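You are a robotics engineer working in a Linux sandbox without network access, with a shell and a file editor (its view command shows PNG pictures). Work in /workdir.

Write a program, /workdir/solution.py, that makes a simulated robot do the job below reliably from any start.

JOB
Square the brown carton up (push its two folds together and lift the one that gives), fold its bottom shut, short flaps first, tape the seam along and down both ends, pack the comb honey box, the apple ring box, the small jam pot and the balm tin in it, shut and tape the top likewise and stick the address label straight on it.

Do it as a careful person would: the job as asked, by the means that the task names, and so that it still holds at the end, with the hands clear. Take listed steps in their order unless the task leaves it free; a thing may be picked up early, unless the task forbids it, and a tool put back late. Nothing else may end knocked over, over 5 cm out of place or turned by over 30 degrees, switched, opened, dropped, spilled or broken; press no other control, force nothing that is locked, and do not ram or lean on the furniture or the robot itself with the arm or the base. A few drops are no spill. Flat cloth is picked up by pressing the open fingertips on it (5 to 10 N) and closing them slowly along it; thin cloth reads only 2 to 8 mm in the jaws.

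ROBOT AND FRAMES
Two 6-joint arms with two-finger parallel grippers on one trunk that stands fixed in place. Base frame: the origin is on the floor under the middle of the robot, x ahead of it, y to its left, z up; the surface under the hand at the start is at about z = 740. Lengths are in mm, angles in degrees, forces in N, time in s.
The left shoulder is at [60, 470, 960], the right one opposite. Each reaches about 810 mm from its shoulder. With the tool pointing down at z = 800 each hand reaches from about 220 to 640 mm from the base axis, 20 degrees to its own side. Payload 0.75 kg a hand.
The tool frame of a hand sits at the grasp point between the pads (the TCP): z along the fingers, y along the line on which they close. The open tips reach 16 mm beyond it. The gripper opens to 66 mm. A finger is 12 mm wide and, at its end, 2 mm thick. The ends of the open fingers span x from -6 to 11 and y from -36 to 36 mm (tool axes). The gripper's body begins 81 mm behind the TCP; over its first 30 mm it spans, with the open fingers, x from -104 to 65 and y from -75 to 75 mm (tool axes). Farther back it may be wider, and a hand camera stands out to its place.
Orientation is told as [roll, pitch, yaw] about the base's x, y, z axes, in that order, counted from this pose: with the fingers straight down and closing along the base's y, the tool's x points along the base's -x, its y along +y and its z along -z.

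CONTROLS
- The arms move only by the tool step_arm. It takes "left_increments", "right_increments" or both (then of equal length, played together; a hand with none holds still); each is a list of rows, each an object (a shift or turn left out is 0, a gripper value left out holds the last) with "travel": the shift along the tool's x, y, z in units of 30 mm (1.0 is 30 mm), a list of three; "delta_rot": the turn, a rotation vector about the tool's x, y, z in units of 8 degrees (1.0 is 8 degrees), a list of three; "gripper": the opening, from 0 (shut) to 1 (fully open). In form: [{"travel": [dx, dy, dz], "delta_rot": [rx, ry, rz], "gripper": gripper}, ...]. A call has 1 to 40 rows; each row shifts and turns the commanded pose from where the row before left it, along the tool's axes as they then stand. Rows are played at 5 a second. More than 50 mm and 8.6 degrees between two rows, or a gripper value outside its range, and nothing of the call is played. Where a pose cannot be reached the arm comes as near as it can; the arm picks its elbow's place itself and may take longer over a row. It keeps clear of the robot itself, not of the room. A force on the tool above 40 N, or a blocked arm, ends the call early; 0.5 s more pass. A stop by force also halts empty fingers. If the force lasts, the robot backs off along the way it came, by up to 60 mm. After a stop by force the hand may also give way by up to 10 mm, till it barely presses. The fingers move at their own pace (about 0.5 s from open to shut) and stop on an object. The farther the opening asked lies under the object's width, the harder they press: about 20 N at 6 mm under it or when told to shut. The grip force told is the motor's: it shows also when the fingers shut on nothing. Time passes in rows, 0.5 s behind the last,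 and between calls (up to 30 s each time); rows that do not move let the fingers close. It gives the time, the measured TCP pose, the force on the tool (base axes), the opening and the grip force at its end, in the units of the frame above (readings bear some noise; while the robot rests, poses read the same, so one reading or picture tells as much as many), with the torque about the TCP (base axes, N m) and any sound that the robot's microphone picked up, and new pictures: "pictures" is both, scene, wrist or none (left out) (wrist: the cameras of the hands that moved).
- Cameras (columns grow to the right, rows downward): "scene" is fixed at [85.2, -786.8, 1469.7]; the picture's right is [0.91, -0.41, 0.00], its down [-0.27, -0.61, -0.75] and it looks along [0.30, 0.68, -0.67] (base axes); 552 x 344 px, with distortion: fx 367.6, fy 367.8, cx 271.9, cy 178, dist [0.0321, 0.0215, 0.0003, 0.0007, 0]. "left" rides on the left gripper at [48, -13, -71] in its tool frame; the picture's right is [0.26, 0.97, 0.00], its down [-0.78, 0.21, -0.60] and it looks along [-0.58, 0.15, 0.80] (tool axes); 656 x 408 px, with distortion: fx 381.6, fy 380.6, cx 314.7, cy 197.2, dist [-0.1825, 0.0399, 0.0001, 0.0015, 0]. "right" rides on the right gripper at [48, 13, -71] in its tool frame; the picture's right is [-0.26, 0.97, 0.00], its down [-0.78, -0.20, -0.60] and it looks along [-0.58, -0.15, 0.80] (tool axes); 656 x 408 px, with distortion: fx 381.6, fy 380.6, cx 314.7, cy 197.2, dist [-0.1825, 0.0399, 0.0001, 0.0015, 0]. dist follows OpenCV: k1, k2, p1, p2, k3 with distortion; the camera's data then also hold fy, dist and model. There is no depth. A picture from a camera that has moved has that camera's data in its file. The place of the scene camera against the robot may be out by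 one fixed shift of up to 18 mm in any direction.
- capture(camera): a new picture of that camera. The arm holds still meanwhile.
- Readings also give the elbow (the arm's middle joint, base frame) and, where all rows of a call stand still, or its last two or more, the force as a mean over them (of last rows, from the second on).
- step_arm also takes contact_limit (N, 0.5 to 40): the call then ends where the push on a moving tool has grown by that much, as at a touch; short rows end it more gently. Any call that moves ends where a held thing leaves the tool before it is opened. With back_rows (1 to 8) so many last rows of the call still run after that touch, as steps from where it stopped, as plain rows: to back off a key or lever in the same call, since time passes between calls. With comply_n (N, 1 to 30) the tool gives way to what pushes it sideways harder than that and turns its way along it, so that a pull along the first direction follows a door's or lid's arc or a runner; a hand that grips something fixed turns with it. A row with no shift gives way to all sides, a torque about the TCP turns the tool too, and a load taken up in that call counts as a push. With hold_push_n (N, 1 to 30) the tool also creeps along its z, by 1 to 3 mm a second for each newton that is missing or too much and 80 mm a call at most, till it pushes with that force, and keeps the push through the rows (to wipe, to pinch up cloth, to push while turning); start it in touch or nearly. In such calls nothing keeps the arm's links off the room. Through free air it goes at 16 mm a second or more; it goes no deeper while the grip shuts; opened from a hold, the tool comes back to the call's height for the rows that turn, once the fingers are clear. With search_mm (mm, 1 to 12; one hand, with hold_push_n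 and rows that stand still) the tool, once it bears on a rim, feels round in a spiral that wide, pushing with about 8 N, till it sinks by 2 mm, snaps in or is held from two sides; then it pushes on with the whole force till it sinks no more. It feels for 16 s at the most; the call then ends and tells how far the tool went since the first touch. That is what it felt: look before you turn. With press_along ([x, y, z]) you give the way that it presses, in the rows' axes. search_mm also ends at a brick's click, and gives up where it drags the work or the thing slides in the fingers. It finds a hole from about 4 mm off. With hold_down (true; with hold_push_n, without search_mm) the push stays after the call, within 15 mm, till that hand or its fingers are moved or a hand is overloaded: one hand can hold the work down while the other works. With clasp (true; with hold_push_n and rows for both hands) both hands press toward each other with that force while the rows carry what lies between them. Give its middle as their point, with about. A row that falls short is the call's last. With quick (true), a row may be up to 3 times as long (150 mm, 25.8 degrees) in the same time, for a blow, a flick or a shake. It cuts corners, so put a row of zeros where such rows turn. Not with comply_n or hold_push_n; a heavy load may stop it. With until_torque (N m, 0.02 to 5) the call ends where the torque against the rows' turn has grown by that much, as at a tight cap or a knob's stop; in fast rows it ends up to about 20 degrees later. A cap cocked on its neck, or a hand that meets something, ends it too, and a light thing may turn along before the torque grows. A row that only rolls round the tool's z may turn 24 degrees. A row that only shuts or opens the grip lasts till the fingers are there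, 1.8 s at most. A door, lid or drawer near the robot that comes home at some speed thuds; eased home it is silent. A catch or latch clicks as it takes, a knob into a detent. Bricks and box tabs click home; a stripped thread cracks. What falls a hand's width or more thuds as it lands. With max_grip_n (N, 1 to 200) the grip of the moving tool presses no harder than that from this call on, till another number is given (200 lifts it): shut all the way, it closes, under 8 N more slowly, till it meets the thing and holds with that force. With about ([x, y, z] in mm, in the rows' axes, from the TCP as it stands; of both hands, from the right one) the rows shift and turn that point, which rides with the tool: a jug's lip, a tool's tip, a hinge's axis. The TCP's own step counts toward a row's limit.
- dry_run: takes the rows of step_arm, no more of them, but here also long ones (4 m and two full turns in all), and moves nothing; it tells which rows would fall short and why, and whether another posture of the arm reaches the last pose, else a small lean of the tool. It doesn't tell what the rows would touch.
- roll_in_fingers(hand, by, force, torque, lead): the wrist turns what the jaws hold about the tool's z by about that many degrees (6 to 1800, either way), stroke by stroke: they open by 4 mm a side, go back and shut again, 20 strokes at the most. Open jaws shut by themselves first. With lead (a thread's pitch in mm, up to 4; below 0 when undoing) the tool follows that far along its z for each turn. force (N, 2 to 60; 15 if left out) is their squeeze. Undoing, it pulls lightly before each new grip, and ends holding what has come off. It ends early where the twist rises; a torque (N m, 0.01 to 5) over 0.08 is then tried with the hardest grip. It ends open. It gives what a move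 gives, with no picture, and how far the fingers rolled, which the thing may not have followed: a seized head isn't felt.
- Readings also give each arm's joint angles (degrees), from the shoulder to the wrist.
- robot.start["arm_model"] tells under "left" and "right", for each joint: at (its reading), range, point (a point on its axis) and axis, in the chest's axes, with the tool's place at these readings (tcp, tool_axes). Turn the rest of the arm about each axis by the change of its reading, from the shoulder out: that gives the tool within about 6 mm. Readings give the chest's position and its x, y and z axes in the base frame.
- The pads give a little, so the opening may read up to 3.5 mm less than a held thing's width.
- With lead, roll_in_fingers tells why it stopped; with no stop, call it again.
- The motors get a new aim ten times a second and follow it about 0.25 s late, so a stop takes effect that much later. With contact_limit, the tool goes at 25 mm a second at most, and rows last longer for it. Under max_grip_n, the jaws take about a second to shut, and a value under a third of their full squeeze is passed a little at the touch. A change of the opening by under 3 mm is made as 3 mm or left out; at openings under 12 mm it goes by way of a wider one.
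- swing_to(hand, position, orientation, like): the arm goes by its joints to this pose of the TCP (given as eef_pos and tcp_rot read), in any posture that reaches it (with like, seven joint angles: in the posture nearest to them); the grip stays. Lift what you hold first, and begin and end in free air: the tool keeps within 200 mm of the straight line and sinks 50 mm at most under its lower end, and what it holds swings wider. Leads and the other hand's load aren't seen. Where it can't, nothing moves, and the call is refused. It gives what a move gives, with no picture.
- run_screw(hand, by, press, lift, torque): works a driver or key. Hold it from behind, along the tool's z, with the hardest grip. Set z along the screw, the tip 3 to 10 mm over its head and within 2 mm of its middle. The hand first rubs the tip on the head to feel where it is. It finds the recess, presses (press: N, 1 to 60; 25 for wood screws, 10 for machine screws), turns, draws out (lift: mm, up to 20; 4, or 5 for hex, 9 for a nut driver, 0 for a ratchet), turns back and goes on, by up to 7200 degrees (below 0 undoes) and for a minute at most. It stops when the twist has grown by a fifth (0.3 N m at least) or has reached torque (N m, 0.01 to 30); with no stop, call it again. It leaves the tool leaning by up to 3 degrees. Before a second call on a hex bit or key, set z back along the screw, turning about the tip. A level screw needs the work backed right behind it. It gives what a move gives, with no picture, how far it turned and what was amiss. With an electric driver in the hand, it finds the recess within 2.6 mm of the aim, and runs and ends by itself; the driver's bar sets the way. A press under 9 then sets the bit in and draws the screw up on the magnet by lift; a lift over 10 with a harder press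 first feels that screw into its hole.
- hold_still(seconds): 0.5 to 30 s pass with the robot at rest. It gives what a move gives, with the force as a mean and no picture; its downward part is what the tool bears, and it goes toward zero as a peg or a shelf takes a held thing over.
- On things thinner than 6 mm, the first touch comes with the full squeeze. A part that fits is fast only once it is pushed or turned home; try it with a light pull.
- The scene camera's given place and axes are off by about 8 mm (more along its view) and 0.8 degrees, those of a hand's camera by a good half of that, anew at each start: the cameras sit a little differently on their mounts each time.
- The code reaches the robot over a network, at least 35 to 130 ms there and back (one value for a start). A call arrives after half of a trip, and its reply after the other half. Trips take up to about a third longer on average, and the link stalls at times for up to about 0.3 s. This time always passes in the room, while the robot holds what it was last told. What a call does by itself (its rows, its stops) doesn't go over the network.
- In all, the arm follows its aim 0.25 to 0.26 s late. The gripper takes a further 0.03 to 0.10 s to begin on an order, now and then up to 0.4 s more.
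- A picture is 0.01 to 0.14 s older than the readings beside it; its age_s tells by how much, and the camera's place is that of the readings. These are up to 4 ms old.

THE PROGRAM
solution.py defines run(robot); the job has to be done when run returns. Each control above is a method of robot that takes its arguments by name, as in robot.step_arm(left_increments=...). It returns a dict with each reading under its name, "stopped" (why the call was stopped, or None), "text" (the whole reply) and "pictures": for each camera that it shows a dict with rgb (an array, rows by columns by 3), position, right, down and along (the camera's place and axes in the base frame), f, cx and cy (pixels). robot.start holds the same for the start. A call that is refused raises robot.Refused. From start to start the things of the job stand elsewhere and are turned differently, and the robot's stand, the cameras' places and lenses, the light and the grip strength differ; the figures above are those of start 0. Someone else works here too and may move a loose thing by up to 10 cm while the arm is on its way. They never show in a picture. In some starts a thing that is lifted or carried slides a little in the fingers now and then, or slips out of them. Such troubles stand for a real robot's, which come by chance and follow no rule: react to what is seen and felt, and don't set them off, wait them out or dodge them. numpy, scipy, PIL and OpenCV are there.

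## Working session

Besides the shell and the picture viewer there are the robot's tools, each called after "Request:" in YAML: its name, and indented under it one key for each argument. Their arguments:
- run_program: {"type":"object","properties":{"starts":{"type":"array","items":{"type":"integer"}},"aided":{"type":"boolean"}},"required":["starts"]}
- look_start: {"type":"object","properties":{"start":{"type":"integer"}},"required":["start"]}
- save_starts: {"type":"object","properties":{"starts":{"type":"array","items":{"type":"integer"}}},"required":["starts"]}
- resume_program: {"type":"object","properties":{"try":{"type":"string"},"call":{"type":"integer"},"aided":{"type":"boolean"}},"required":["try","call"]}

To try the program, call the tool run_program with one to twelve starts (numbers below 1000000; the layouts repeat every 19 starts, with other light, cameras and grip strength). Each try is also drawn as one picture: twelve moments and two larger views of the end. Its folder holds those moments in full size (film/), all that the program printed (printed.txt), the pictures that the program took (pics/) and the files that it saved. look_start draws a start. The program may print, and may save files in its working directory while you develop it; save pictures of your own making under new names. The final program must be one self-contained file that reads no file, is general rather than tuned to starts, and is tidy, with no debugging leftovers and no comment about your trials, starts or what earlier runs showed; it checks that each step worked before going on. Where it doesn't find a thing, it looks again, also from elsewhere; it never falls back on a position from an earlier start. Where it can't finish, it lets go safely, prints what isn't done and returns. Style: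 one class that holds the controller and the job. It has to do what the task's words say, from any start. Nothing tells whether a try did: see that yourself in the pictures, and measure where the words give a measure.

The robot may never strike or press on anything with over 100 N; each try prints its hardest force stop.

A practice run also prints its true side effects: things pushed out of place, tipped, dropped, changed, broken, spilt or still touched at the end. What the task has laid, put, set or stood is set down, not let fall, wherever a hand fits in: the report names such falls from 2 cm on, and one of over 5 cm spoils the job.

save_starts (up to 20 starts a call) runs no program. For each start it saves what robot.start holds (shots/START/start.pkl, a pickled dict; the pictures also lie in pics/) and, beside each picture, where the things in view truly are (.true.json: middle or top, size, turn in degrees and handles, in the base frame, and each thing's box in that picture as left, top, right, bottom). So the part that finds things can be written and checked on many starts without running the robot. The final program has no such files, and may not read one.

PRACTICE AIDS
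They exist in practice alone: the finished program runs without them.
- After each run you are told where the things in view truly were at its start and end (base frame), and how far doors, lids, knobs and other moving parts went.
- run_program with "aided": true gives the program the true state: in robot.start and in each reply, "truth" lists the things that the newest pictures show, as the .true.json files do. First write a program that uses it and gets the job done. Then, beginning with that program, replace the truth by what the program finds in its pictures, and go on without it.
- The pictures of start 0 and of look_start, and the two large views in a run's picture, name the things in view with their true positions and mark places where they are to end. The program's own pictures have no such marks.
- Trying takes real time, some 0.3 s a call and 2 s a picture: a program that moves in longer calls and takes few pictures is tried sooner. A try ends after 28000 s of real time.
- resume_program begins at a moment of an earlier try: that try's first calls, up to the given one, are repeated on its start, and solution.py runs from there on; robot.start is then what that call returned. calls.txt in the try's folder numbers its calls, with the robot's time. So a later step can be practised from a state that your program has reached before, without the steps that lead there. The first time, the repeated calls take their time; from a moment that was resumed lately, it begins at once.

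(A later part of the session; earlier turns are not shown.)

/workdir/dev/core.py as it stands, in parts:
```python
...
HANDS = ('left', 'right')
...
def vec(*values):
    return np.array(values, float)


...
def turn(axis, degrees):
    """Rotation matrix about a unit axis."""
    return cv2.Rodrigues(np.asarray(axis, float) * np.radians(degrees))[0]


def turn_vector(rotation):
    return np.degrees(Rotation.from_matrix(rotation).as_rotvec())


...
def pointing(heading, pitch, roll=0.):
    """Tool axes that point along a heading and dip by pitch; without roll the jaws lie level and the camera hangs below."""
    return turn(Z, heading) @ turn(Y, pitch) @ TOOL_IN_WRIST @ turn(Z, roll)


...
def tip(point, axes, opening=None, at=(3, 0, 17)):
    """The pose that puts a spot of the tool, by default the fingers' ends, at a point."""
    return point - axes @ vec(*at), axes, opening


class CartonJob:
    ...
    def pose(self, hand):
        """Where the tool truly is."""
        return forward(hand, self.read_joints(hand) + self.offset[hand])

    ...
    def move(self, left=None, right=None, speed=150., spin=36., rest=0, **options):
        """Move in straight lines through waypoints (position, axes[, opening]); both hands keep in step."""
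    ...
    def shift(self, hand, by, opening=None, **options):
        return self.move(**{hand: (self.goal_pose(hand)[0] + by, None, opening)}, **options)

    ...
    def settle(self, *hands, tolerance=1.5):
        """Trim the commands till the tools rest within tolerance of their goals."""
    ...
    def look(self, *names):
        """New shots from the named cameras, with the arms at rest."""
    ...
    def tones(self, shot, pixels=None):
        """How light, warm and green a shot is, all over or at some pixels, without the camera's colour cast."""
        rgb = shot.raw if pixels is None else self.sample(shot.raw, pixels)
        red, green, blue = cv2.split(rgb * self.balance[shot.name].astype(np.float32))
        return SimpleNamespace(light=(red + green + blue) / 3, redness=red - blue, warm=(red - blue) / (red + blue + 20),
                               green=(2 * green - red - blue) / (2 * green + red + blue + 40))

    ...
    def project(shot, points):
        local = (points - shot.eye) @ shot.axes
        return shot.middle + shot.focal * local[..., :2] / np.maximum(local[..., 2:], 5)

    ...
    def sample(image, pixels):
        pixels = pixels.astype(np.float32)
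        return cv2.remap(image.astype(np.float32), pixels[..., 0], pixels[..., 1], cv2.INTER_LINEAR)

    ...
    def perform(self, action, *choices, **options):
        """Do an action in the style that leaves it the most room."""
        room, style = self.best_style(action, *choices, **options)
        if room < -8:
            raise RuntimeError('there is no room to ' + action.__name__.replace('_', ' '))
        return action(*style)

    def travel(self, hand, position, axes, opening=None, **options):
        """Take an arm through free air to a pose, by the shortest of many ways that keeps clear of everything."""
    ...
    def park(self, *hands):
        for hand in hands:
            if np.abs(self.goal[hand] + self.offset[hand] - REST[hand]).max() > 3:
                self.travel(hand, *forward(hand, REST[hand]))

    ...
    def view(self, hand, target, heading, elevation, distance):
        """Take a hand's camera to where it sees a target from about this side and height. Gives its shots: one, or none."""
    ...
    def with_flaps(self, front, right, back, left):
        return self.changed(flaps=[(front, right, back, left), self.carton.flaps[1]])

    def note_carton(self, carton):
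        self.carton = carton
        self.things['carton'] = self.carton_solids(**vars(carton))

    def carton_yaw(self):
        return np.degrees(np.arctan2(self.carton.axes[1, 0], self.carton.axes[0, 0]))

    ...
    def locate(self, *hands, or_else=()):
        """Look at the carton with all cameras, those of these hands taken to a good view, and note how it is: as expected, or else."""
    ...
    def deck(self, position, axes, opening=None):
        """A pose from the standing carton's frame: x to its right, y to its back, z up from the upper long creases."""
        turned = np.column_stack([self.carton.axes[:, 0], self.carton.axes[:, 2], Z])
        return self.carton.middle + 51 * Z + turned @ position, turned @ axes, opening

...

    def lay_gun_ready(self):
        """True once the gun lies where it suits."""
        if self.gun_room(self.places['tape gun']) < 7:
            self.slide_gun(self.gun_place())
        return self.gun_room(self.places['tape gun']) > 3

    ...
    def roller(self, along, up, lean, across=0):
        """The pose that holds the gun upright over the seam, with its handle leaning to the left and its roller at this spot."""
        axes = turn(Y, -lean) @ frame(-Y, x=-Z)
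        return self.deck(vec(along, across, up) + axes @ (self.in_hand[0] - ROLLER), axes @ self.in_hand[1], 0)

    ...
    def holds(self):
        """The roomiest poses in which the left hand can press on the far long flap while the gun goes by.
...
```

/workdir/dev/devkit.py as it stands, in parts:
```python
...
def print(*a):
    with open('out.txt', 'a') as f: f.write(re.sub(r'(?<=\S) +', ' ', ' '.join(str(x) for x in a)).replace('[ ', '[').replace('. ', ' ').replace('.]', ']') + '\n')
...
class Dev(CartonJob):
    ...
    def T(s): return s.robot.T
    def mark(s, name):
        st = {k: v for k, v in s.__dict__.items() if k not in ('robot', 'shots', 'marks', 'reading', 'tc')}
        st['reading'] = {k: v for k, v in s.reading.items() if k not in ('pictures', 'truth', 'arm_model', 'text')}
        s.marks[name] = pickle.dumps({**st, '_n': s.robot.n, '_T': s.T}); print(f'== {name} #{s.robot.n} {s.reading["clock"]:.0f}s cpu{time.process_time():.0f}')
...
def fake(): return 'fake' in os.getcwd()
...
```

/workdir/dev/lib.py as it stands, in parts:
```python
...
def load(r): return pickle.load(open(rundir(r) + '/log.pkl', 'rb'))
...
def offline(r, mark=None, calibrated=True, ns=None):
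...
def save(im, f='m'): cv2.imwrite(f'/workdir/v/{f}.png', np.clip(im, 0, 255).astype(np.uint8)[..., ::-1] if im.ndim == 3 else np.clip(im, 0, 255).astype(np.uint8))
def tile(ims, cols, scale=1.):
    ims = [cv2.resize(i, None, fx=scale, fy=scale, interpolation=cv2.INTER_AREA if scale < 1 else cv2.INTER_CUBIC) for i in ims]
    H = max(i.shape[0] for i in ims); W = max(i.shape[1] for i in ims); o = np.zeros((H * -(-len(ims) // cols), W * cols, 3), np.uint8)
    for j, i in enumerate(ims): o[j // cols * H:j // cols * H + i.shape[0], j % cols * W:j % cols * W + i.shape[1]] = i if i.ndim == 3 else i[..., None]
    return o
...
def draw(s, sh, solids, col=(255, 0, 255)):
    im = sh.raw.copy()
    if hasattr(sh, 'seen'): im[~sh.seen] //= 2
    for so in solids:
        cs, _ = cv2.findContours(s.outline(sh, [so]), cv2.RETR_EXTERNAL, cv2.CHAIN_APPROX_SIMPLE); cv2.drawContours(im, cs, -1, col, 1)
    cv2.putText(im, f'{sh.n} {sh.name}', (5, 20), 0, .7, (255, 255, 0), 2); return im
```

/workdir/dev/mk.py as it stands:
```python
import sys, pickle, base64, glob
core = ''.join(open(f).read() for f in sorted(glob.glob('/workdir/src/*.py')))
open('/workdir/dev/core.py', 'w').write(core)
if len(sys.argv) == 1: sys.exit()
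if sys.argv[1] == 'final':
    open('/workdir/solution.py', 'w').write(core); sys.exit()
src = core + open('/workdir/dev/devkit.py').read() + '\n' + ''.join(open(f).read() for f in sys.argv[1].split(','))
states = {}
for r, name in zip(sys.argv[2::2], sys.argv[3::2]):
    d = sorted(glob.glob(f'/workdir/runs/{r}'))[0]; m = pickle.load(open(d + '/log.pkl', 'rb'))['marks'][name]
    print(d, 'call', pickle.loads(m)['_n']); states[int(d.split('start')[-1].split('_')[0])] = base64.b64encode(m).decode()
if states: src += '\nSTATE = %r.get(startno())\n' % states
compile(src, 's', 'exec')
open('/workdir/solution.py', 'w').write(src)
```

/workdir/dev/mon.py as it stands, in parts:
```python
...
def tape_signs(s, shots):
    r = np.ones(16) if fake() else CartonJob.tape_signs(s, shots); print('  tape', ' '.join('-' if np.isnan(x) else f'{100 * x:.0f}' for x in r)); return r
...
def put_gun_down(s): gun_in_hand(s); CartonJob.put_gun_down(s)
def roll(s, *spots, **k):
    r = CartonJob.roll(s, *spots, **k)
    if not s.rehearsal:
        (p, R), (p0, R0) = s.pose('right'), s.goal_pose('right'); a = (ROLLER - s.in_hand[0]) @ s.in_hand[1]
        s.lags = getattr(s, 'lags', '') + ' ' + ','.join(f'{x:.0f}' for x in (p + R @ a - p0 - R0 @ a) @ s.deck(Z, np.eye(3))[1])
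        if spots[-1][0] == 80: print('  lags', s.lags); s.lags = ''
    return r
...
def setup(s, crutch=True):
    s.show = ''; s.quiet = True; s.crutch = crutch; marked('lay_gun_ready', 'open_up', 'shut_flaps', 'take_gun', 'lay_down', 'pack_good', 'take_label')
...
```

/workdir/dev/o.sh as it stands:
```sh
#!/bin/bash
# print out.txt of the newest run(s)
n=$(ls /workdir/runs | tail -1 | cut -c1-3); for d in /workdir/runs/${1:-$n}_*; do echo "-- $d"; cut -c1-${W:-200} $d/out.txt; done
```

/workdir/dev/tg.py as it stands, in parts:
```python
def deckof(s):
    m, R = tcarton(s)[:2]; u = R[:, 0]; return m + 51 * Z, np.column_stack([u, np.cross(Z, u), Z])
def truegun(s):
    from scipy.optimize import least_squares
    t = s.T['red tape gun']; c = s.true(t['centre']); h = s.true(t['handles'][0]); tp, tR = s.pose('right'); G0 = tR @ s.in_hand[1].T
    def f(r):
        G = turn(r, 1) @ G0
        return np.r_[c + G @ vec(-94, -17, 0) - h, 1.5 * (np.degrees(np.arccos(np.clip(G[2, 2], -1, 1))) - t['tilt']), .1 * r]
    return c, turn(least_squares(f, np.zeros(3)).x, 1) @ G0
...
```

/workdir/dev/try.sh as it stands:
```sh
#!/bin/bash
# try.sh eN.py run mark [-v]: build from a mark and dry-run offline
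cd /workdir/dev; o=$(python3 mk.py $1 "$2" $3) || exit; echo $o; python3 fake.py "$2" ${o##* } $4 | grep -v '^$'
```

View /workdir/v/m.png

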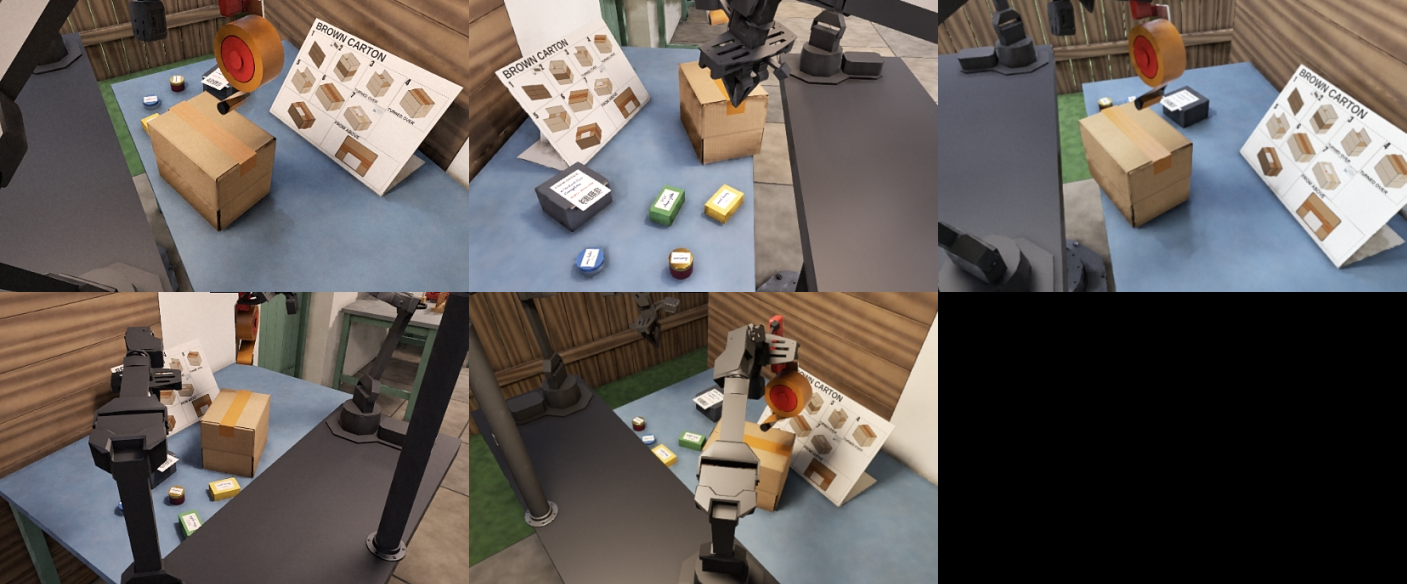

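```bash
cd /workdir/dev; grep -v "^  File\|^    " ../runs/059_start26/out.txt | cut -c1-200 | awk '/take_gun|gun in hand|STOP|lags|tape |find tape|not there/' | cut -c1-170; python3 - <<'E'
from lib import *
for k in (19,20,22,26,27,29,33,34,35,36):
    D = load(f'059_start{k}')
    print(k, [(x['n'], x['rep']['stopped'][:70], x['rep']['right_grip_width'], x['rep']['right_grasp_force']) for x in D['log'] if x['rep'].get('stopped') and 'held' in x['rep']['stopped']], 'grip', max(x['rep']['right_grasp_force'] for x in D['log']))
E
```

```text
  #16 find tape gun 0.54 [530 -511 2] err [-1 0 2]
  #215 find tape gun 0.48 [539 -568 -158] err [55 39 7]
  gun in hand [-1 -1 -115] [-94 -20 -114] g 0.0 
== take_gun #225 601s cpu61
  lags -2,7,8 1,3,5 1,2,5 1,4,7 0,2,8 -1,3,6 -1,3,7 -0,4,7 -1,2,7 -1,2,7
  gun in hand [512 205 49] [513 214 144] g 0.0 old
#252 683s R[444 -641 805] e[1 0 1] F[-2 1 -2] g0 STOP stopped in row 3 (right hand): the force on the tool passed its limit at 40 N (the readings are from after the
#255 686s R[458 -647 805] e[2 0 2] F[-3 2 -2] g0 STOP stopped in row 8 (right hand): the force on the tool passed its limit at 40 N (the readings are from after the
  tape -2 3 5 8 6 10 8 -8 8 8 9 8 -0 0 -0 0
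  #269 find tape gun 0.47 [551 -569 -156] err [53 42 10]
  #271 not there: tape gun
== take_gun2 #271 735s cpu70
  #273 find tape gun 0.45 [531 -558 -116] err [33 53 50]
  gun in hand [2 -0 -5] [-91 -18 0] g 21.6 
== take_gun3 #281 756s cpu72
  lags -1,2,0 15,3,4 12,0,0 20,9,18 -1,-1,-3 -13,-2,-8 -12,8,16 -11,8,15 -2,1,-3 -4,1,0
  gun in hand [2 2 4] [-92 -13 -9] g 21.8 
  tape 22 31 31 31 33 32 33 33 -0 0 0 -0 35 34 -1 -1
  #314 find tape gun 0.46 [560 -574 -158] err [55 40 8]
  gun in hand [8 -0 -2] [-85 -18 1] g 21.6 
== take_gun4 #321 879s cpu77
  lags -1,1,2 17,3,5 10,-1,0 14,9,17 -1,-2,-3 -12,-1,-6 -13,8,16 -13,7,15 -1,-1,-5 -2,1,-0
  gun in hand [8 2 0] [-86 -13 -1] g 21.8 
  tape 30 31 32 32 32 32 33 33 32 32 31 31 34 34 - -
#358 1008s L[311 -46 891] e[0 0 0] F[-4 5 -1] g56 STOP ched as far as the arm can: row 11 (row 11: the arm would meet the robot's body; short by 4.0 mm and 0.0 degre
  #565 find tape gun 0.46 [561 -570 -160] err [54 40 5]
  gun in hand [-31 -45 -117] [-125 -59 -116] g 0.0 
== take_gun5 #572 1507s cpu104
  lags 1,5,7 -1,4,4 1,4,5 1,5,6 1,3,7 -1,3,5 -0,4,6 -0,4,6 -1,2,7 -1,4,6
  gun in hand [443 273 86] [442 273 181] g 0.0 old
#597 1587s R[460 -645 808] e[1 0 1] F[-2 1 -2] g0 STOP stopped in row 3 (right hand): the force on the tool passed its limit at 40 N (the readings are from after the
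#601 1592s R[470 -649 809] e[1 0 1] F[-3 3 -2] g0 STOP stopped in row 9 (right hand): the force on the tool passed its limit at 40 N (the readings are from after the
#604 1598s R[469 -650 807] e[0 0 0] F[-4 1 1] g30 STOP stopped in row 24 (right hand): the force on the tool passed its limit at 40 N (the readings are from after th
  tape -2 3 8 11 9 7 5 3 5 7 6 6 0 0 -0 1
#613 1620s L[357 -123 904] e[0 0 0] F[-3 4 0] g22 STOP stopped in row 13 (left hand): the force on the tool passed its limit at 40 N (the readings are from after the
  #619 find tape gun 0.51 [529 -622 -106] err [25 58 59]
  #621 find tape gun 0.92 [498 -678 13] err [-6 2 -2]
  #621 not there: tape gun
== take_gun6 #621 1639s cpu112
  #623 find tape gun 0.47 [559 -641 -161] err [55 39 4]
  gun in hand [6 -0 -2] [-87 -19 2] g 21.6 
== take_gun7 #631 1660s cpu114
  lags -1,3,3 5,2,3 1,-0,-1 36,4,5 9,6,17 0,5,15 6,13,33 7,11,32 -3,0,-2 -4,-0,0
  gun in hand [16 10 -15] [-71 -16 14] g 21.8 
  tape -4 -1 -0 -2 -1 2 6 8 -1 6 8 5 0 1 -0 -1
#664 1762s L[275 33 903] e[-1 0 -1] F[-1 2 0] g22 STOP stopped in row 9 (left hand): the force on the tool passed its limit at 40 N (the readings are from after the 
  #670 find tape gun 0.44 [544 -621 -111] err [24 55 54]
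  #672 find tape gun 0.92 [515 -676 15] err [-5 0 -0]
  #672 not there: tape gun
== take_gun8 #672 1784s cpu122
  #674 find tape gun 0.47 [575 -636 -158] err [55 40 7]
  gun in hand [3 -1 -1] [-91 -18 2] g 21.6 
== take_gun9 #679 1801s cpu124
  end_tape room -inf [47]Traceback (most recent call last):
  File "<stdin>", line 4, in <module>
  File "<stdin>", line 4, in <genexpr>
KeyError: 'right_grasp_force'
```

```bash
cd /workdir/dev; python3 - <<'E'
from lib import *
for k in (19,20,22,26,27,29,33,34,35,36):
    D = load(f'059_start{k}'); L = [x for x in D['log'] if 'right_grasp_force' in x['rep']]
    print(k, [(x['n'], x['rep']['stopped'][10:90], x['rep']['right_grip_width']) for x in L if x['rep'].get('stopped') and 'held' in x['rep']['stopped']], 'grip', max(x['rep']['right_grasp_force'] for x in L))
D = load('059_start26')
for x in D['log']:
    if 218 <= x['n'] <= 226 or 568 <= x['n'] <= 573:
        r = x['rep']; print(x['n'], x['call'], x['kw'], r['clock'], r['right_eef_pos'], r['right_grip_width'], r['right_grasp_force'], r['right_ft_force'], [l for l in r['text'].split('\n') if 'heard' in l], x['T']['red tape gun']['centre'], x['T']['red tape gun']['_n'])
E
```

```text
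19 [] grip 4.3
20 [(250, ' row 3 (right hand): the held thing left the tool; the commanded pose is now the', 14.2)] grip 29.8
22 [] grip 26.4
26 [(198, ' row 8 (right hand): the held thing left the tool; the commanded pose is now the', 14.0), (221, ' row 5 (right hand): the held thing left the tool; the commanded pose is now the', 0.0), (546, ' row 6 (right hand): the held thing left the tool; the commanded pose is now the', 14.6), (569, ' row 9 (right hand): the held thing left the tool; the commanded pose is now the', 0.0)] grip 33.8
27 [(191, ' row 1 (right hand): the held thing left the tool; the commanded pose is now the', 14.4)] grip 27.8
29 [] grip 33.8
33 [(126, ' row 7 (right hand): the held thing left the tool; the commanded pose is now the', 13.2)] grip 33.6
34 [(87, ' row 5 (right hand): the held thing left the tool; the commanded pose is now the', 16.0), (92, ' row 20 (right hand): the held thing left the tool; the commanded pose is now th', 0.0)] grip 21.9
35 [(131, ' row 9 (right hand): the held thing left the tool; the commanded pose is now the', 14.2), (134, ' row 7 (right hand): the held thing left the tool; the commanded pose is now the', 14.2)] grip 31.8
36 [] grip 33.1
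218 step_arm {'pictures': 'none', 'right_increments': 3} 590.8 [436.9, -636.8, 815.0] 49.8 0.1 [-4.6, 4.9, 3.0] [] [482.0, -606.0, 769.0] 218
219 step_arm {'pictures': 'none', 'right_increments': 7} 592.8 [437.1, -636.7, 766.4] 49.8 0.0 [-5.5, 2.9, 4.4] [] [482.0, -606.0, 769.0] 219
220 step_arm {'pictures': 'none', 'right_increments': 5} 594.7 [437.6, -637.5, 766.2] 21.6 33.1 [-5.5, 3.5, 4.8] [] [482.0, -607.0, 769.0] 220
221 step_arm {'pictures': 'none', 'right_increments': 9} 596.8 [440.6, -636.4, 844.9] 0.0 26.4 [0.5, 1.2, 0.9] [] [483.0, -609.0, 769.0] 221
222 swing_to {'hand': 'left', 'position': [342.0483820748126, -124.06667450953839, 916.1219016617986], 'orientation': [0.7251427901341896, -59.39145431427811, -96.81698542121815], 'like': [54.6, 41.0, 0.0, 71.7, 72.2, 37.2, -91.0]} 597.6 [440.6, -636.4, 844.9] 0.0 25.9 [0.3, 0.4, 0.3] [] [483.0, -609.0, 769.0] 222
223 swing_to {'hand': 'right', 'position': [445.290661201773, -642.3055137182911, 865.7218808216016], 'orientation': [-2.9152404483485816, -38.54348237194677, 17.173455565698706], 'like': [-36.7, 15.3, 0.0, 124.5, 63.7, 31.8, -105.9]} 598.5 [439.1, -637.5, 847.5] 0.0 25.2 [-0.6, 0.6, -6.1] [] [483.0, -609.0, 769.0] 223
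224 step_arm {'pictures': 'none', 'right_increments': 4} 599.9 [438.2, -637.6, 878.7] 0.0 26.2 [0.9, 0.9, -6.4] [] [483.0, -609.0, 769.0] 224
225 step_arm {'pictures': 'both', 'right_increments': 1} 600.6 [438.4, -637.8, 879.0] 0.0 26.3 [-0.1, 0.7, -4.5] [] [483.0, -609.0, 769.0] 225
226 step_arm {'pictures': 'none', 'right_increments': 34} 608.6 [416.7, -298.0, 1163.4] 0.0 26.0 [-1.8, 0.0, 3.0] [] [483.0, -609.0, 769.0] 225
568 step_arm {'pictures': 'none', 'right_increments': 5} 1501.9 [450.6, -641.6, 765.1] 21.6 32.6 [-1.9, 0.8, 3.0] [] [506.0, -609.0, 769.0] 568
569 step_arm {'pictures': 'none', 'right_increments': 9} 1504.9 [452.8, -641.3, 879.5] 0.0 24.5 [2.0, 0.8, 0.7] [] [478.0, -664.0, 769.0] 569
570 swing_to {'hand': 'left', 'position': [341.90021825517874, -123.22809517050044, 833.5257690227056], 'orientation': [0.059394663612039544, -59.637185584630444, -96.96925846098053], 'like': [54.3, 49.7, 0.0, 72.5, 85.0, 36.1, -107.0]} 1505.8 [452.8, -641.3, 879.5] 0.0 23.1 [0.2, 1.2, 0.9] [] [478.0, -664.0, 769.0] 570
571 swing_to {'hand': 'right', 'position': [457.5192172815632, -644.8446302109371, 898.9184799395836], 'orientation': [-2.983747686440597, -38.606146867131756, 16.14354428312147], 'like': [-35.9, 11.8, 0.0, 120.7, 54.6, 34.2, -93.9]} 1506.6 [452.3, -641.6, 881.4] 0.0 24.2 [1.7, -1.7, -4.3] [] [478.0, -664.0, 769.0] 571
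572 step_arm {'pictures': 'both', 'right_increments': 1} 1507.4 [452.4, -641.6, 881.8] 0.0 23.4 [-0.1, 0.8, -5.4] [] [478.0, -664.0, 769.0] 572
573 step_arm {'pictures': 'none', 'right_increments': 32} 1514.7 [418.9, -296.0, 1082.3] 0.0 23.9 [6.4, 3.9, 1.3] [] [478.0, -664.0, 769.0] 572
```

```bash
cd /workdir/dev; for k in 20 26 27 33 35; do echo "-- $k"; grep -v "^  File\|^    " ../runs/059_start$k/out.txt | awk '/shut_flaps/{f=1} /lay_down|put_gun|turn_carton/{f=0} f' | grep "carton\|lags\|^  tape\|tape room" | sed 's/ [0-9]*\/[0-9]*//g; s/sq90//' | cut -c1-130 | head -14; done
```

```text
-- 20
#265 carton [373 -197] y-71 sq89
  lags -1,3,2 15,3,5 10,-1,0 8,10,18 -3,0,-1 -12,-1,-3 -16,10,17 -14,8,17 -3,1,-5 -5,1,2
#302 carton [372 -190] y-72 
  tape 29 30 31 31 31 32 32 32 32 31 31 32 18 - 4 1
#306 carton [372 -191] y-72 
  lags -4,2,2 14,3,4 10,-0,-0 12,12,20 -3,-0,-1 -16,-1,-2 -18,8,20 -15,8,20 -2,-0,-1 -2,0,2
#342 carton [369 -188] y-71 
  tape 29 29 31 31 31 32 32 32 32 31 31 32 - - -2 -2
#346 carton [368 -188] y-71 
  lags -1,1,1 12,2,4 9,0,-1 5,10,16 32,17,35 14,11,27 19,16,43 20,16,41 -3,-0,-2 -4,-1,1
#385 carton [374 -184] y-70 
  tape 29 30 31 32 32 32 32 32 31 31 31 32 17 16 -3 -3
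#389 carton [373 -184] y-70 
-- 26
#213 carton [375 -202] y-69 sq89
  lags -2,7,8 1,3,5 1,2,5 1,4,7 0,2,8 -1,3,6 -1,3,7 -0,4,7 -1,2,7 -1,2,7
#261 carton [383 -192] y-72 sq89 [90 90 90 90] true[52 88 52 88 1 0 1 0]
  tape -2 3 5 8 6 10 8 -8 8 8 9 8 -0 0 -0 0
#267 carton [388 -199] y-71  [90 90 90 90] true[57 88 59 88 0 0 2 0]
  lags -1,2,0 15,3,4 12,0,0 20,9,18 -1,-1,-3 -13,-2,-8 -12,8,16 -11,8,15 -2,1,-3 -4,1,0
#308 carton [375 -196] y-68 
  tape 22 31 31 31 33 32 33 33 -0 0 0 -0 35 34 -1 -1
#312 carton [376 -195] y-68 
  lags -1,1,2 17,3,5 10,-1,0 14,9,17 -1,-2,-3 -12,-1,-6 -13,8,16 -13,7,15 -1,-1,-5 -2,1,-0
#350 carton [374 -193] y-67 
  tape 30 31 32 32 32 32 33 33 32 32 31 31 34 34 - -
#355 carton [391 -195] y-71 
#563 carton [375 -200] y-68 
-- 27
#207 carton [366 -194] y-69 
  lags -2,1,1 14,3,6 8,-0,0 6,8,13 -1,-0,-1 -10,-1,-5 -13,7,12 -12,5,11 -1,-1,-4 -3,1,-0
#243 carton [365 -187] y-70 
  tape 29 30 31 31 32 32 32 32 32 31 31 32 21 20 1 -
#247 carton [364 -188] y-69 
  lags -3,1,2 16,2,7 8,-1,1 9,8,15 -2,-1,-1 -10,-2,-4 -15,8,14 -13,8,14 -1,-1,-3 -2,0,2
#287 carton [365 -187] y-70 
  tape 29 30 31 32 32 32 33 32 32 31 32 32 22 21 - -
#292 carton [381 -187] y-74 
#498 carton [374 -210] y-68 sq91
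  start_tape room 6 [16]
  lags -2,2,4 13,1,5 8,-1,-1 7,7,13 -3,-2,-2 -16,-3,-2 -13,0,-1 -12,-1,-1 -3,-1,-1 -4,0,2
#535 carton [378 -210] y-66 sq91
  tape 1 31 32 33 33 33 33 33 33 33 32 33 -0 0 16 -
-- 33
#143 carton [371 -194] y-68 
  lags -1,2,2 18,1,5 12,-1,-0 5,6,12 -2,-0,-2 -11,-1,-5 -12,9,9 -11,6,9 -2,-1,-4 -2,0,1
#179 carton [370 -190] y-68 sq89
  tape 29 29 30 30 30 31 32 31 31 31 31 32 22 21 - -
#184 carton [389 -189] y-72 sq89
#362 carton [370 -201] y-70 sq92
  end_tape room 6 [44]
  lags -1,2,0 15,3,3 12,-0,-1 7,9,11 -1,0,-2 -12,-2,-7 -12,1,-1 -11,9,13 -1,-0,-3 -2,1,-1
#399 carton [370 -203] y-70 sq92
  tape 28 29 30 31 31 31 31 31 32 32 32 35 21 23 6 -
-- 35
#150 carton [366 -206] y-70 
  lags -1,2,0 13,3,5 9,-2,-0 5,5,11 -2,-2,-1 -14,-2,-7 -12,5,5 -5,5,9 -2,0,-4 -3,1,-0
#188 carton [389 -204] y-60 
  tape 0 0 32 31 32 31 32 32 30 30 31 32 11 10 - -
#192 carton [388 -205] y-60 
  start_tape room -inf [8]
```

```bash
cd /workdir/dev; rm -f ../v/m.png; cat > t59.py <<'E'
from lib import *
s, shots, D = offline('059_start29', 'lay_gun_ready', ns=[16, 25]); ims = []
for sh in shots:
    t = sh.T['red tape gun']; c = turn(Z, s.gyaw) @ vec(*t['centre']) + s.gauge; R = turn(Z, t['yaw'] + s.gyaw); k = 4
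    for h in (25,):
        g = np.stack(np.meshgrid(np.arange(-165, 175, 1 / k), np.arange(75, -75, -1 / k), [h]), -1)[:, :, 0]
        im = s.sample(sh.raw, s.project(sh, c + g @ R.T)).astype(np.uint8).copy()
        for x in range(-150, 171, 50): cv2.line(im, ((x + 165) * k, 0), ((x + 165) * k, 20), (255, 255, 0)); cv2.putText(im, str(x), ((x + 165) * k, 32), 0, .5, (255, 255, 0))
        for y in range(-50, 51, 25): cv2.line(im, (1330, (75 - y) * k), (1360, (75 - y) * k), (255, 255, 0)); cv2.putText(im, str(y), (1295, (75 - y) * k), 0, .5, (255, 255, 0))
        cv2.circle(im, (int((141.5 + 165) * k), int((75 + 50.5) * k)), 50, (255, 0, 255)); ims.append(im); print((sh.eye - c) @ R)
save(tile(ims, 1, .8))
E
python3 t59.py
```

```text
[-94.6 -14.4 150.7]
[-110.6    5.9  303.2]
```

View /workdir/v/m.png

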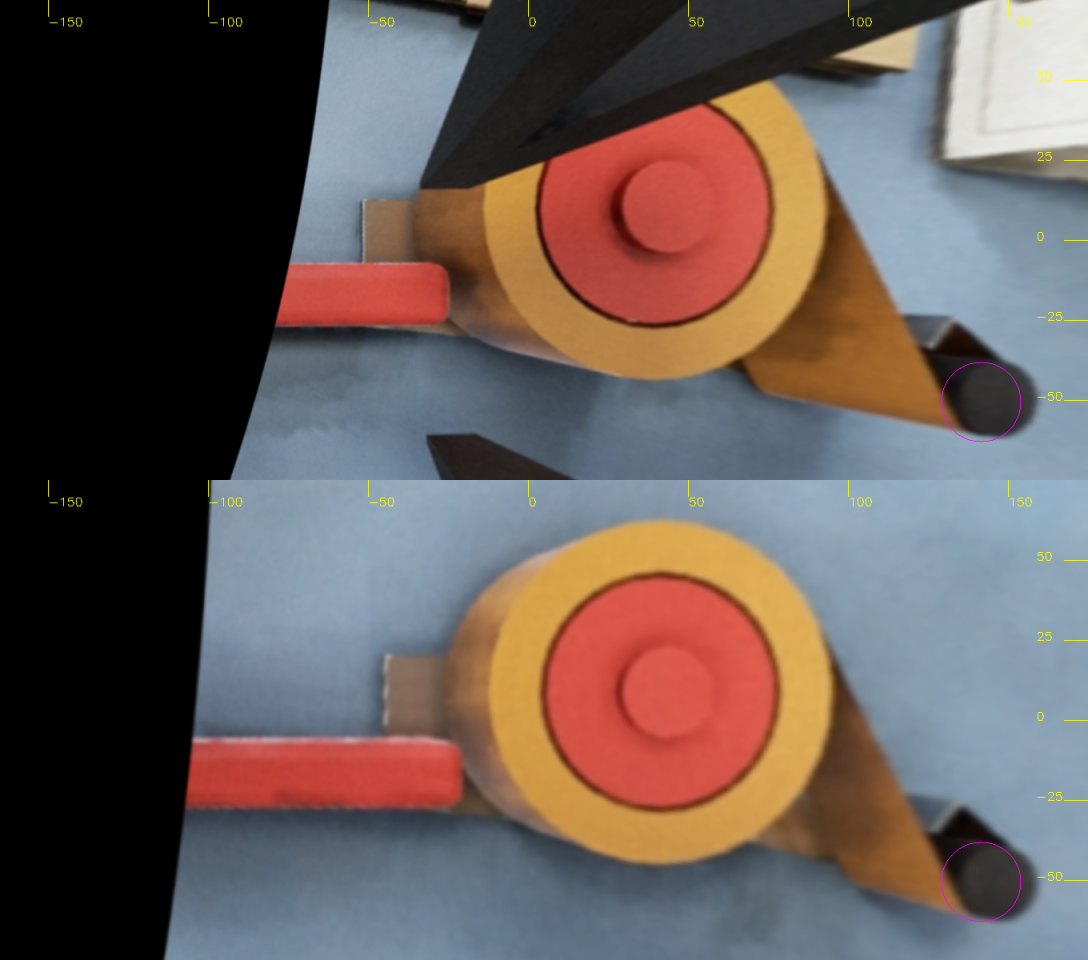

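```bash
cd /workdir/dev; cat ed.py; python3 - <<'E'
from lib import *
D = load('059_start29'); print([x for x in D['log'] if x['n'] == 113][0]['rep'].keys())
E
cat > e36.py <<'E'
def regrip(s):
    c, G = truegun(s); o, D = deckof(s); o2, D2 = s.deck(0 * Z, np.eye(3))[:2]; c, G = o2 + D2 @ D.T @ (c - o), D2 @ D.T @ G
    tp, tR = s.pose('right'); new = G.T @ (tp - c), G.T @ tR
    print('  regrip', (new[0] - s.in_hand[0]).round(), turn_vector(new[1] @ s.in_hand[1].T).round()); s.in_hand = new
def hold_seam(s, skew):
    def at(press): return s.deck(*tip(vec(-80, 0, 2 - press), pointing(skew, 30), 50, (8, 0, 17)))
    s.travel('left', *at(-80)); s.move([at(-55)]); s.move(at(32), speed=45); s.note_carton(s.with_flaps(90, 90, 90, 90))
def start_tape(s, lean):
    s.travel('right', *s.roller(165, 45, lean + 12))
    s.roll((152, -31, lean), rest=1)
    s.settle('right')
    s.roll((110, -31, lean), (112, -6, lean), (110, -33, lean), speed=30)
    s.roll((113, -6, lean), speed=30)
    s.roll((140, -2, lean + 1), (138, 18, lean + 4), (124, 26, lean + 5), (110, 22, lean + 5), (110, 2, lean + 3, -8), (0, 2, 15, -8), speed=40)
    s.shift('left', 60 * Z)
Dev.hold_seam = hold_seam; Dev.start_tape = start_tape
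def exp(s):
    setup(s); Dev.roll = fine_roll
    s.shift('left', 90 * Z, speed=70); s.note_carton(s.with_flaps(52, 88, 52, 88))
    s.travel('right', *s.roller(60, 100, 15), rest=2)
    for el in (15, 40, 28): s.view('left', s.deck(vec(40, 0, 80), Z)[0], s.carton_yaw() + 180, el, 380); s.look('scene'); print(s.robot.n)
    s.park('left'); s.look('scene')
    if not fake(): regrip(s)
    s.roll((60, 100, 15), (-60, 100, 18), (-142, 100, 47), (60, 100, 15))
    s.perform(s.hold_seam, (-12, -17, -7, -22, -27, 7, 12, 17, 22)); s.mark('held')
    s.perform(s.start_tape, (12, 16, 8, 4)); s.mark('half')
    s.perform(s.end_tape, s.holds(), (47, 44, 50))
    s.park('left'); s.put_gun_down(); s.tape_signs(s.locate(*HANDS))
E
./try.sh mon.py,tg.py,e36.py 059_start29 take_gun | tail -8
```

```text
def sub(p, *pairs):
    p = '/workdir/src/' + p; s = open(p).read()
    for a, b in zip(pairs[::2], pairs[1::2]):
        assert a in s, (p, a); s = s.replace(a, b)
    open(p, 'w').write(s)
def cut(p, a, b, new):
    p = '/workdir/src/' + p; s = open(p).read(); i = s.index(a); j = s.index(b, i + 1) if b else len(s)
    open(p, 'w').write(s[:i] + new + s[j:])
dict_keys(['stopped', 'text', 'clock', 'left_eef_pos', 'left_tcp_rot', 'left_ft_force', 'left_moment', 'left_grip_width', 'left_grasp_force', 'left_joint angles', 'left_elbow', 'right_eef_pos', 'right_tcp_rot', 'right_ft_force', 'right_moment', 'right_grip_width', 'right_grasp_force', 'right_joint angles', 'right_elbow', "right joints allow a turn about the tool's z of", 'chest position', 'chest axes', 'heard'])
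    if s.rehearsal or fake(): return CartonJob.roll(s, *spots, **k)
                                     ~~~~~~~~~~~~~~^^^^^^^^^^^^^^^^
  File "/workdir/solution.py", line 1402, in roll
    return self.move(right=[self.roller(*spot) for spot in spots], **options)
           ~~~~~~~~~^^^^^^^^^^^^^^^^^^^^^^^^^^^^^^^^^^^^^^^^^^^^^^^^^^^^^^^^^
  File "/workdir/solution.py", line 331, in move
    raise RuntimeError(f'the {hand} arm cannot reach {here[hand][0].round()}')
RuntimeError: the right arm cannot reach [295 26 1189]
```

```bash
cd /workdir/dev; sed -i 's/(-142, 100, 47)/(-125, 90, 34)/' e36.py; ./try.sh mon.py,tg.py,e36.py 059_start29 take_gun | tail -8; python3 - <<'E'
from lib import *
D = load('059_start29'); print(repr([x for x in D['log'] if x['n'] == 111][0]['rep']['heard']), [x['rep'].get('heard') for x in D['log'] if 108 < x['n'] < 117])
E
```

```text
/workdir/runs/059_start29 call 107
111
113
115
== held #121 353s cpu1
== half #130 374s cpu2
  tape 100 100 100 100 100 100 100 100 100 100 100 100 100 100 100 100
'rip, rip, rip' [None, None, 'rip, rip, rip', 'rip', 'snap', None, None, None]
```

Request:
resume_program:
  try: "059_start29"
  call: 107
  aided: true

```text
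start 29: the program ran to its end; ended at 463 s after 59 calls; force stops 0; side effects: none; picture: runs/062_start29/film.png
truly, at the start (base frame, mm): brown carton middle [446.0, -108.0, 742.0], turned -95.0 degrees; comb honey box middle [247.0, 149.0, 755.0], turned -67.0 degrees; brown carton inside top [401.0, -104.0, 828.0], turned -95.0 degrees; apple ring box middle [388.0, 98.0, 758.0], turned -163.0 degrees; small jam pot middle [265.0, 49.0, 759.0], turned 26.0 degrees; balm tin middle [372.0, 335.0, 753.0], turned 168.0 degrees; address label middle [523.0, 155.0, 815.0], turned -78.0 degrees; label feeder middle [548.0, 161.0, 777.0], turned -78.0 degrees; brown carton left bottom flap middle [359.0, -64.0, 749.0], turned to 0.0 degrees (shut 90.0, open 0.0); brown carton front bottom flap middle [352.0, -99.0, 742.0], turned to 0.0 degrees (shut 90.0, open 0.0); brown carton back bottom flap middle [336.0, -268.0, 752.0], turned to 0.0 degrees (shut 90.0, open 0.0); brown carton left wall middle [449.0, -73.0, 749.0], turned to 2.0 degrees (shut 90.0, open 0.0); brown carton right bottom flap middle [336.0, -304.0, 745.0], turned to -0.0 degrees (shut 90.0, open 0.0); brown carton back wall middle [429.0, -277.0, 752.0], turned to 178.0 degrees (shut 90.0, open 0.0); brown carton right wall middle [426.0, -312.0, 745.0], turned to 2.0 degrees (shut 90.0, open 0.0); brown carton left top flap middle [538.0, -82.0, 749.0], turned to 0.0 degrees (shut 90.0, open 0.0)
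truly, at the end (base frame, mm): brown carton middle [300.0, -221.0, 876.0], turned -66.0 degrees; comb honey box middle [247.0, 149.0, 755.0], turned -67.0 degrees; brown carton inside top [380.0, -187.0, 921.0], turned -66.0 degrees; apple ring box middle [410.0, 178.0, 758.0], turned -163.0 degrees; small jam pot middle [265.0, 49.0, 759.0], turned 26.0 degrees; balm tin middle [372.0, 335.0, 753.0], turned 168.0 degrees; address label middle [523.0, 155.0, 815.0], turned -78.0 degrees; brown carton left bottom flap middle [349.0, -115.0, 923.0], turned to 89.9 degrees (shut 90.0, open 0.0); brown carton right bottom flap middle [411.0, -259.0, 923.0], turned to 89.9 degrees (shut 90.0, open 0.0); brown carton left wall middle [332.0, -75.0, 876.0], turned to 89.9 degrees (shut 90.0, open 0.0); brown carton front bottom flap middle [340.0, -204.0, 927.0], turned to 90.2 degrees (shut 90.0, open 0.0); brown carton back bottom flap middle [420.0, -169.0, 927.0], turned to 90.2 degrees (shut 90.0, open 0.0); brown carton right wall middle [429.0, -298.0, 876.0], turned to 89.9 degrees (shut 90.0, open 0.0); brown carton back wall middle [460.0, -152.0, 876.0], turned to 90.1 degrees (shut 90.0, open 0.0); brown carton left top flap middle [332.0, -75.0, 787.0], turned to -0.0 degrees (shut 90.0, open 0.0); brown carton right top flap middle [429.0, -299.0, 787.0], turned to 0.0 degrees (shut 90.0, open 0.0)
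truly, parts that move: brown carton left bottom flap turns from 90 (shut) to 0 (open) degrees: 0 at the start, 0 to 90 on the way, 89.9 at the end; brown carton front bottom flap turns from 90 (shut) to 0 (open) degrees: 0 at the start, 0 to 90.3 on the way, 90.2 at the end; brown carton back bottom flap turns from 90 (shut) to 0 (open) degrees: 0 at the start, 0 to 90.3 on the way, 90.2 at the end; brown carton left wall turns from 90 (shut) to 0 (open) degrees: 2 at the start, 2 to 89.9 on the way, 89.9 at the end; brown carton right bottom flap turns from 90 (shut) to 0 (open) degrees: -0 at the start, -0 to 90 on the way, 89.9 at the end; brown carton back wall turns from 90 (shut) to 0 (open) degrees: 178 at the start, 90.1 to 178 on the way, 90.1 at the end; brown carton right wall turns from 90 (shut) to 0 (open) degrees: 2 at the start, 2 to 89.9 on the way, 89.9 at the end; brown carton left top flap turns from 90 (shut) to 0 (open) degrees: 0 at the start, 0 to 0 on the way, -0 at the end
```

```bash
cd /workdir/dev; ./o.sh | sed 's/\[90 90 90 90\]//'
```

```text
-- /workdir/runs/062_start29
111
113
115
  regrip [-2 -2 3] [-0 -3 -0]
  #118 [60 100 15] true [58 -1 102] lean 15 yaw 1 roll -0 lag [-3 -0 1] F [5 -8 -13] C [-1 1] [52 88 52 88] 
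  #119 [-60 100 18] true [-63 2 101] lean 17 yaw 0 roll 0 lag [-3 1 -0] F [10 -7 -13] C [-1 1] [52 88 52 88] 
  #120 [-125 90 34] true [-129 1 90] lean 33 yaw 0 roll -0 lag [-4 0 -1] F [17 -9 -14] C [-1 1] [52 88 52 88] 
  #121 [60 100 15] true [54 1 100] lean 14 yaw 1 roll -0 lag [-5 1 0] F [-7 8 3] C [-1 1] [52 88 52 88] 
== held #124 359s cpu1
  #126 [152 -31 16] true [149 2 -29] lean 15 yaw 0 roll -0 lag [-2 1 1] F [-4 10 -1] C [-3 1]  
  #127 [110 -31 16] true [135 3 -26] lean 21 yaw 0 roll 0 lag [19 -0 3] F [10 -7 -10] C [-3 1]  r 
  #128 [112 -6 16] true [136 3 -6] lean 21 yaw 0 roll 0 lag [13 -0 0] F [4 1 -11] C [-4 3]  r 
  #129 [110 -33 16] true [137 5 -25] lean 22 yaw -1 roll -1 lag [17 1 6] F [6 -0 2] C [-3 1]  r 
  #130 [113 -6 16] true [137 7 -6] lean 21 yaw -0 roll -1 lag [13 -1 -1] F [4 1 -11] C [-3 1]  r 
  #131 [140 -2 17] true [141 10 -1] lean 18 yaw -0 roll -2 lag [-5 2 0] F [-4 9 -1] C [-3 1]  
  #132 [138 18 20] true [137 8 19] lean 20 yaw -0 roll -2 lag [-5 1 1] F [4 -6 -9] C [-3 1]  
  #133 [124 26 21] true [126 8 27] lean 22 yaw 0 roll -2 lag [-4 0 -0] F [5 -6 -9] C [-3 1]  
  #134 [110 22 21] true [111 7 24] lean 22 yaw 0 roll -2 lag [-3 -1 2] F [6 -6 -10] C [-3 1]  
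  #135 [110 2 19 -8] true [111 5 14] lean 20 yaw 1 roll -3 lag [-4 5 12] F [-6 8 6] C [-3 1]  r 
  #136 [0 2 15 -8] true [8 4 14] lean 17 yaw 0 roll -3 lag [3 6 11] F [7 -5 -1] C [-3 1]  rr 
== half #137 385s cpu2
  #140 [-60 2 18] true [-55 12 14] lean 20 yaw -0 roll -3 lag [2 6 11] F [6 -6 1] C [-2 -1]  rr 
  #141 [-112 4 28] true [-106 8 14] lean 30 yaw 1 roll -2 lag [2 3 9] F [13 -6 -6] C [-2 -1]  rr 
  #142 [-122 22 34] true [-126 3 22] lean 34 yaw 1 roll -1 lag [-5 -2 -1] F [15 -8 -10] C [-2 -1]  
  #143 [-142 18 40] true [-141 2 18] lean 41 yaw 0 roll -1 lag [-3 -2 -2] F [19 -9 -11] C [-2 -1]  
  #144 [-150 -6 44] true [-152 4 -6] lean 44 yaw 1 roll -1 lag [-4 -1 -2] F [20 -8 -10] C [-2 -1]  
  #145 [-110 -6 44] true [-135 2 -14] lean 42 yaw -3 roll -2 lag [-21 -3 -10] F [-23 8 -1] C [5 -3]  r 
  #146 [-110 -30 44] true [-136 0 -29] lean 42 yaw -3 roll -2 lag [-21 -4 -1] F [-19 3 5] C [5 -3]  rS 
  #147 [-110 -2 44] true [-137 1 -9] lean 41 yaw -3 roll -2 lag [-21 -4 -8] F [-2 -1 -11] C [5 -4]  r 
  #148 [-110 -30 44] true [-136 -0 -29] lean 42 yaw -3 roll -2 lag [-21 -3 -1] F [-19 4 6] C [6 -4]  rS 
  #149 [-148 -28 44] true [-157 2 -29] lean 44 yaw -4 roll -1 lag [-4 -3 -2] F [16 -8 -9] C [6 -4]  
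  #150 [-148 -5 42] true [-158 1 -8] lean 42 yaw -4 roll -1 lag [-4 -2 -4] F [1 0 -9] C [6 -4]  
  #151 [-142 30 32] true [-150 5 25] lean 32 yaw -3 roll -1 lag [-4 -0 -5] F [-3 1 -8] C [6 -4]  
  #152 [-110 110 15] true [-119 4 109] lean 15 yaw -4 roll -1 lag [-4 1 -1] F [-10 7 3] C [6 -4]  
  #153 [80 130 15] true [70 -4 129] lean 15 yaw -4 roll -1 lag [-6 2 -1] F [-5 9 5] C [6 -4]  
  gun in hand [3 0 -3] [-91 -17 2] g 21.8 
#166 carton [376 -193] y-68 sq90 312/373
  tape 32 32 33 33 33 33 33 32 32 32 32 32 19 17 - -
```

```bash
cd /workdir/dev; rm -f ../v/m.png; cat > t60.py <<'E'
from lib import *
s, shots, D = offline('062_start29', 'held', ns=[110, 111, 112, 113, 114, 115]); ims = []
L = [x for x in shots if x.name == 'left']
for sh in L: ims.append(draw(s, sh, []))
for sh in L: ims.append(cv2.applyColorMap(np.clip((s.tones(sh).warm + .2) * 255, 0, 255).astype(np.uint8), cv2.COLORMAP_TURBO)[..., ::-1].copy())
save(tile(ims, 3, .62))
E
python3 t60.py
```

```text
(no output)
```

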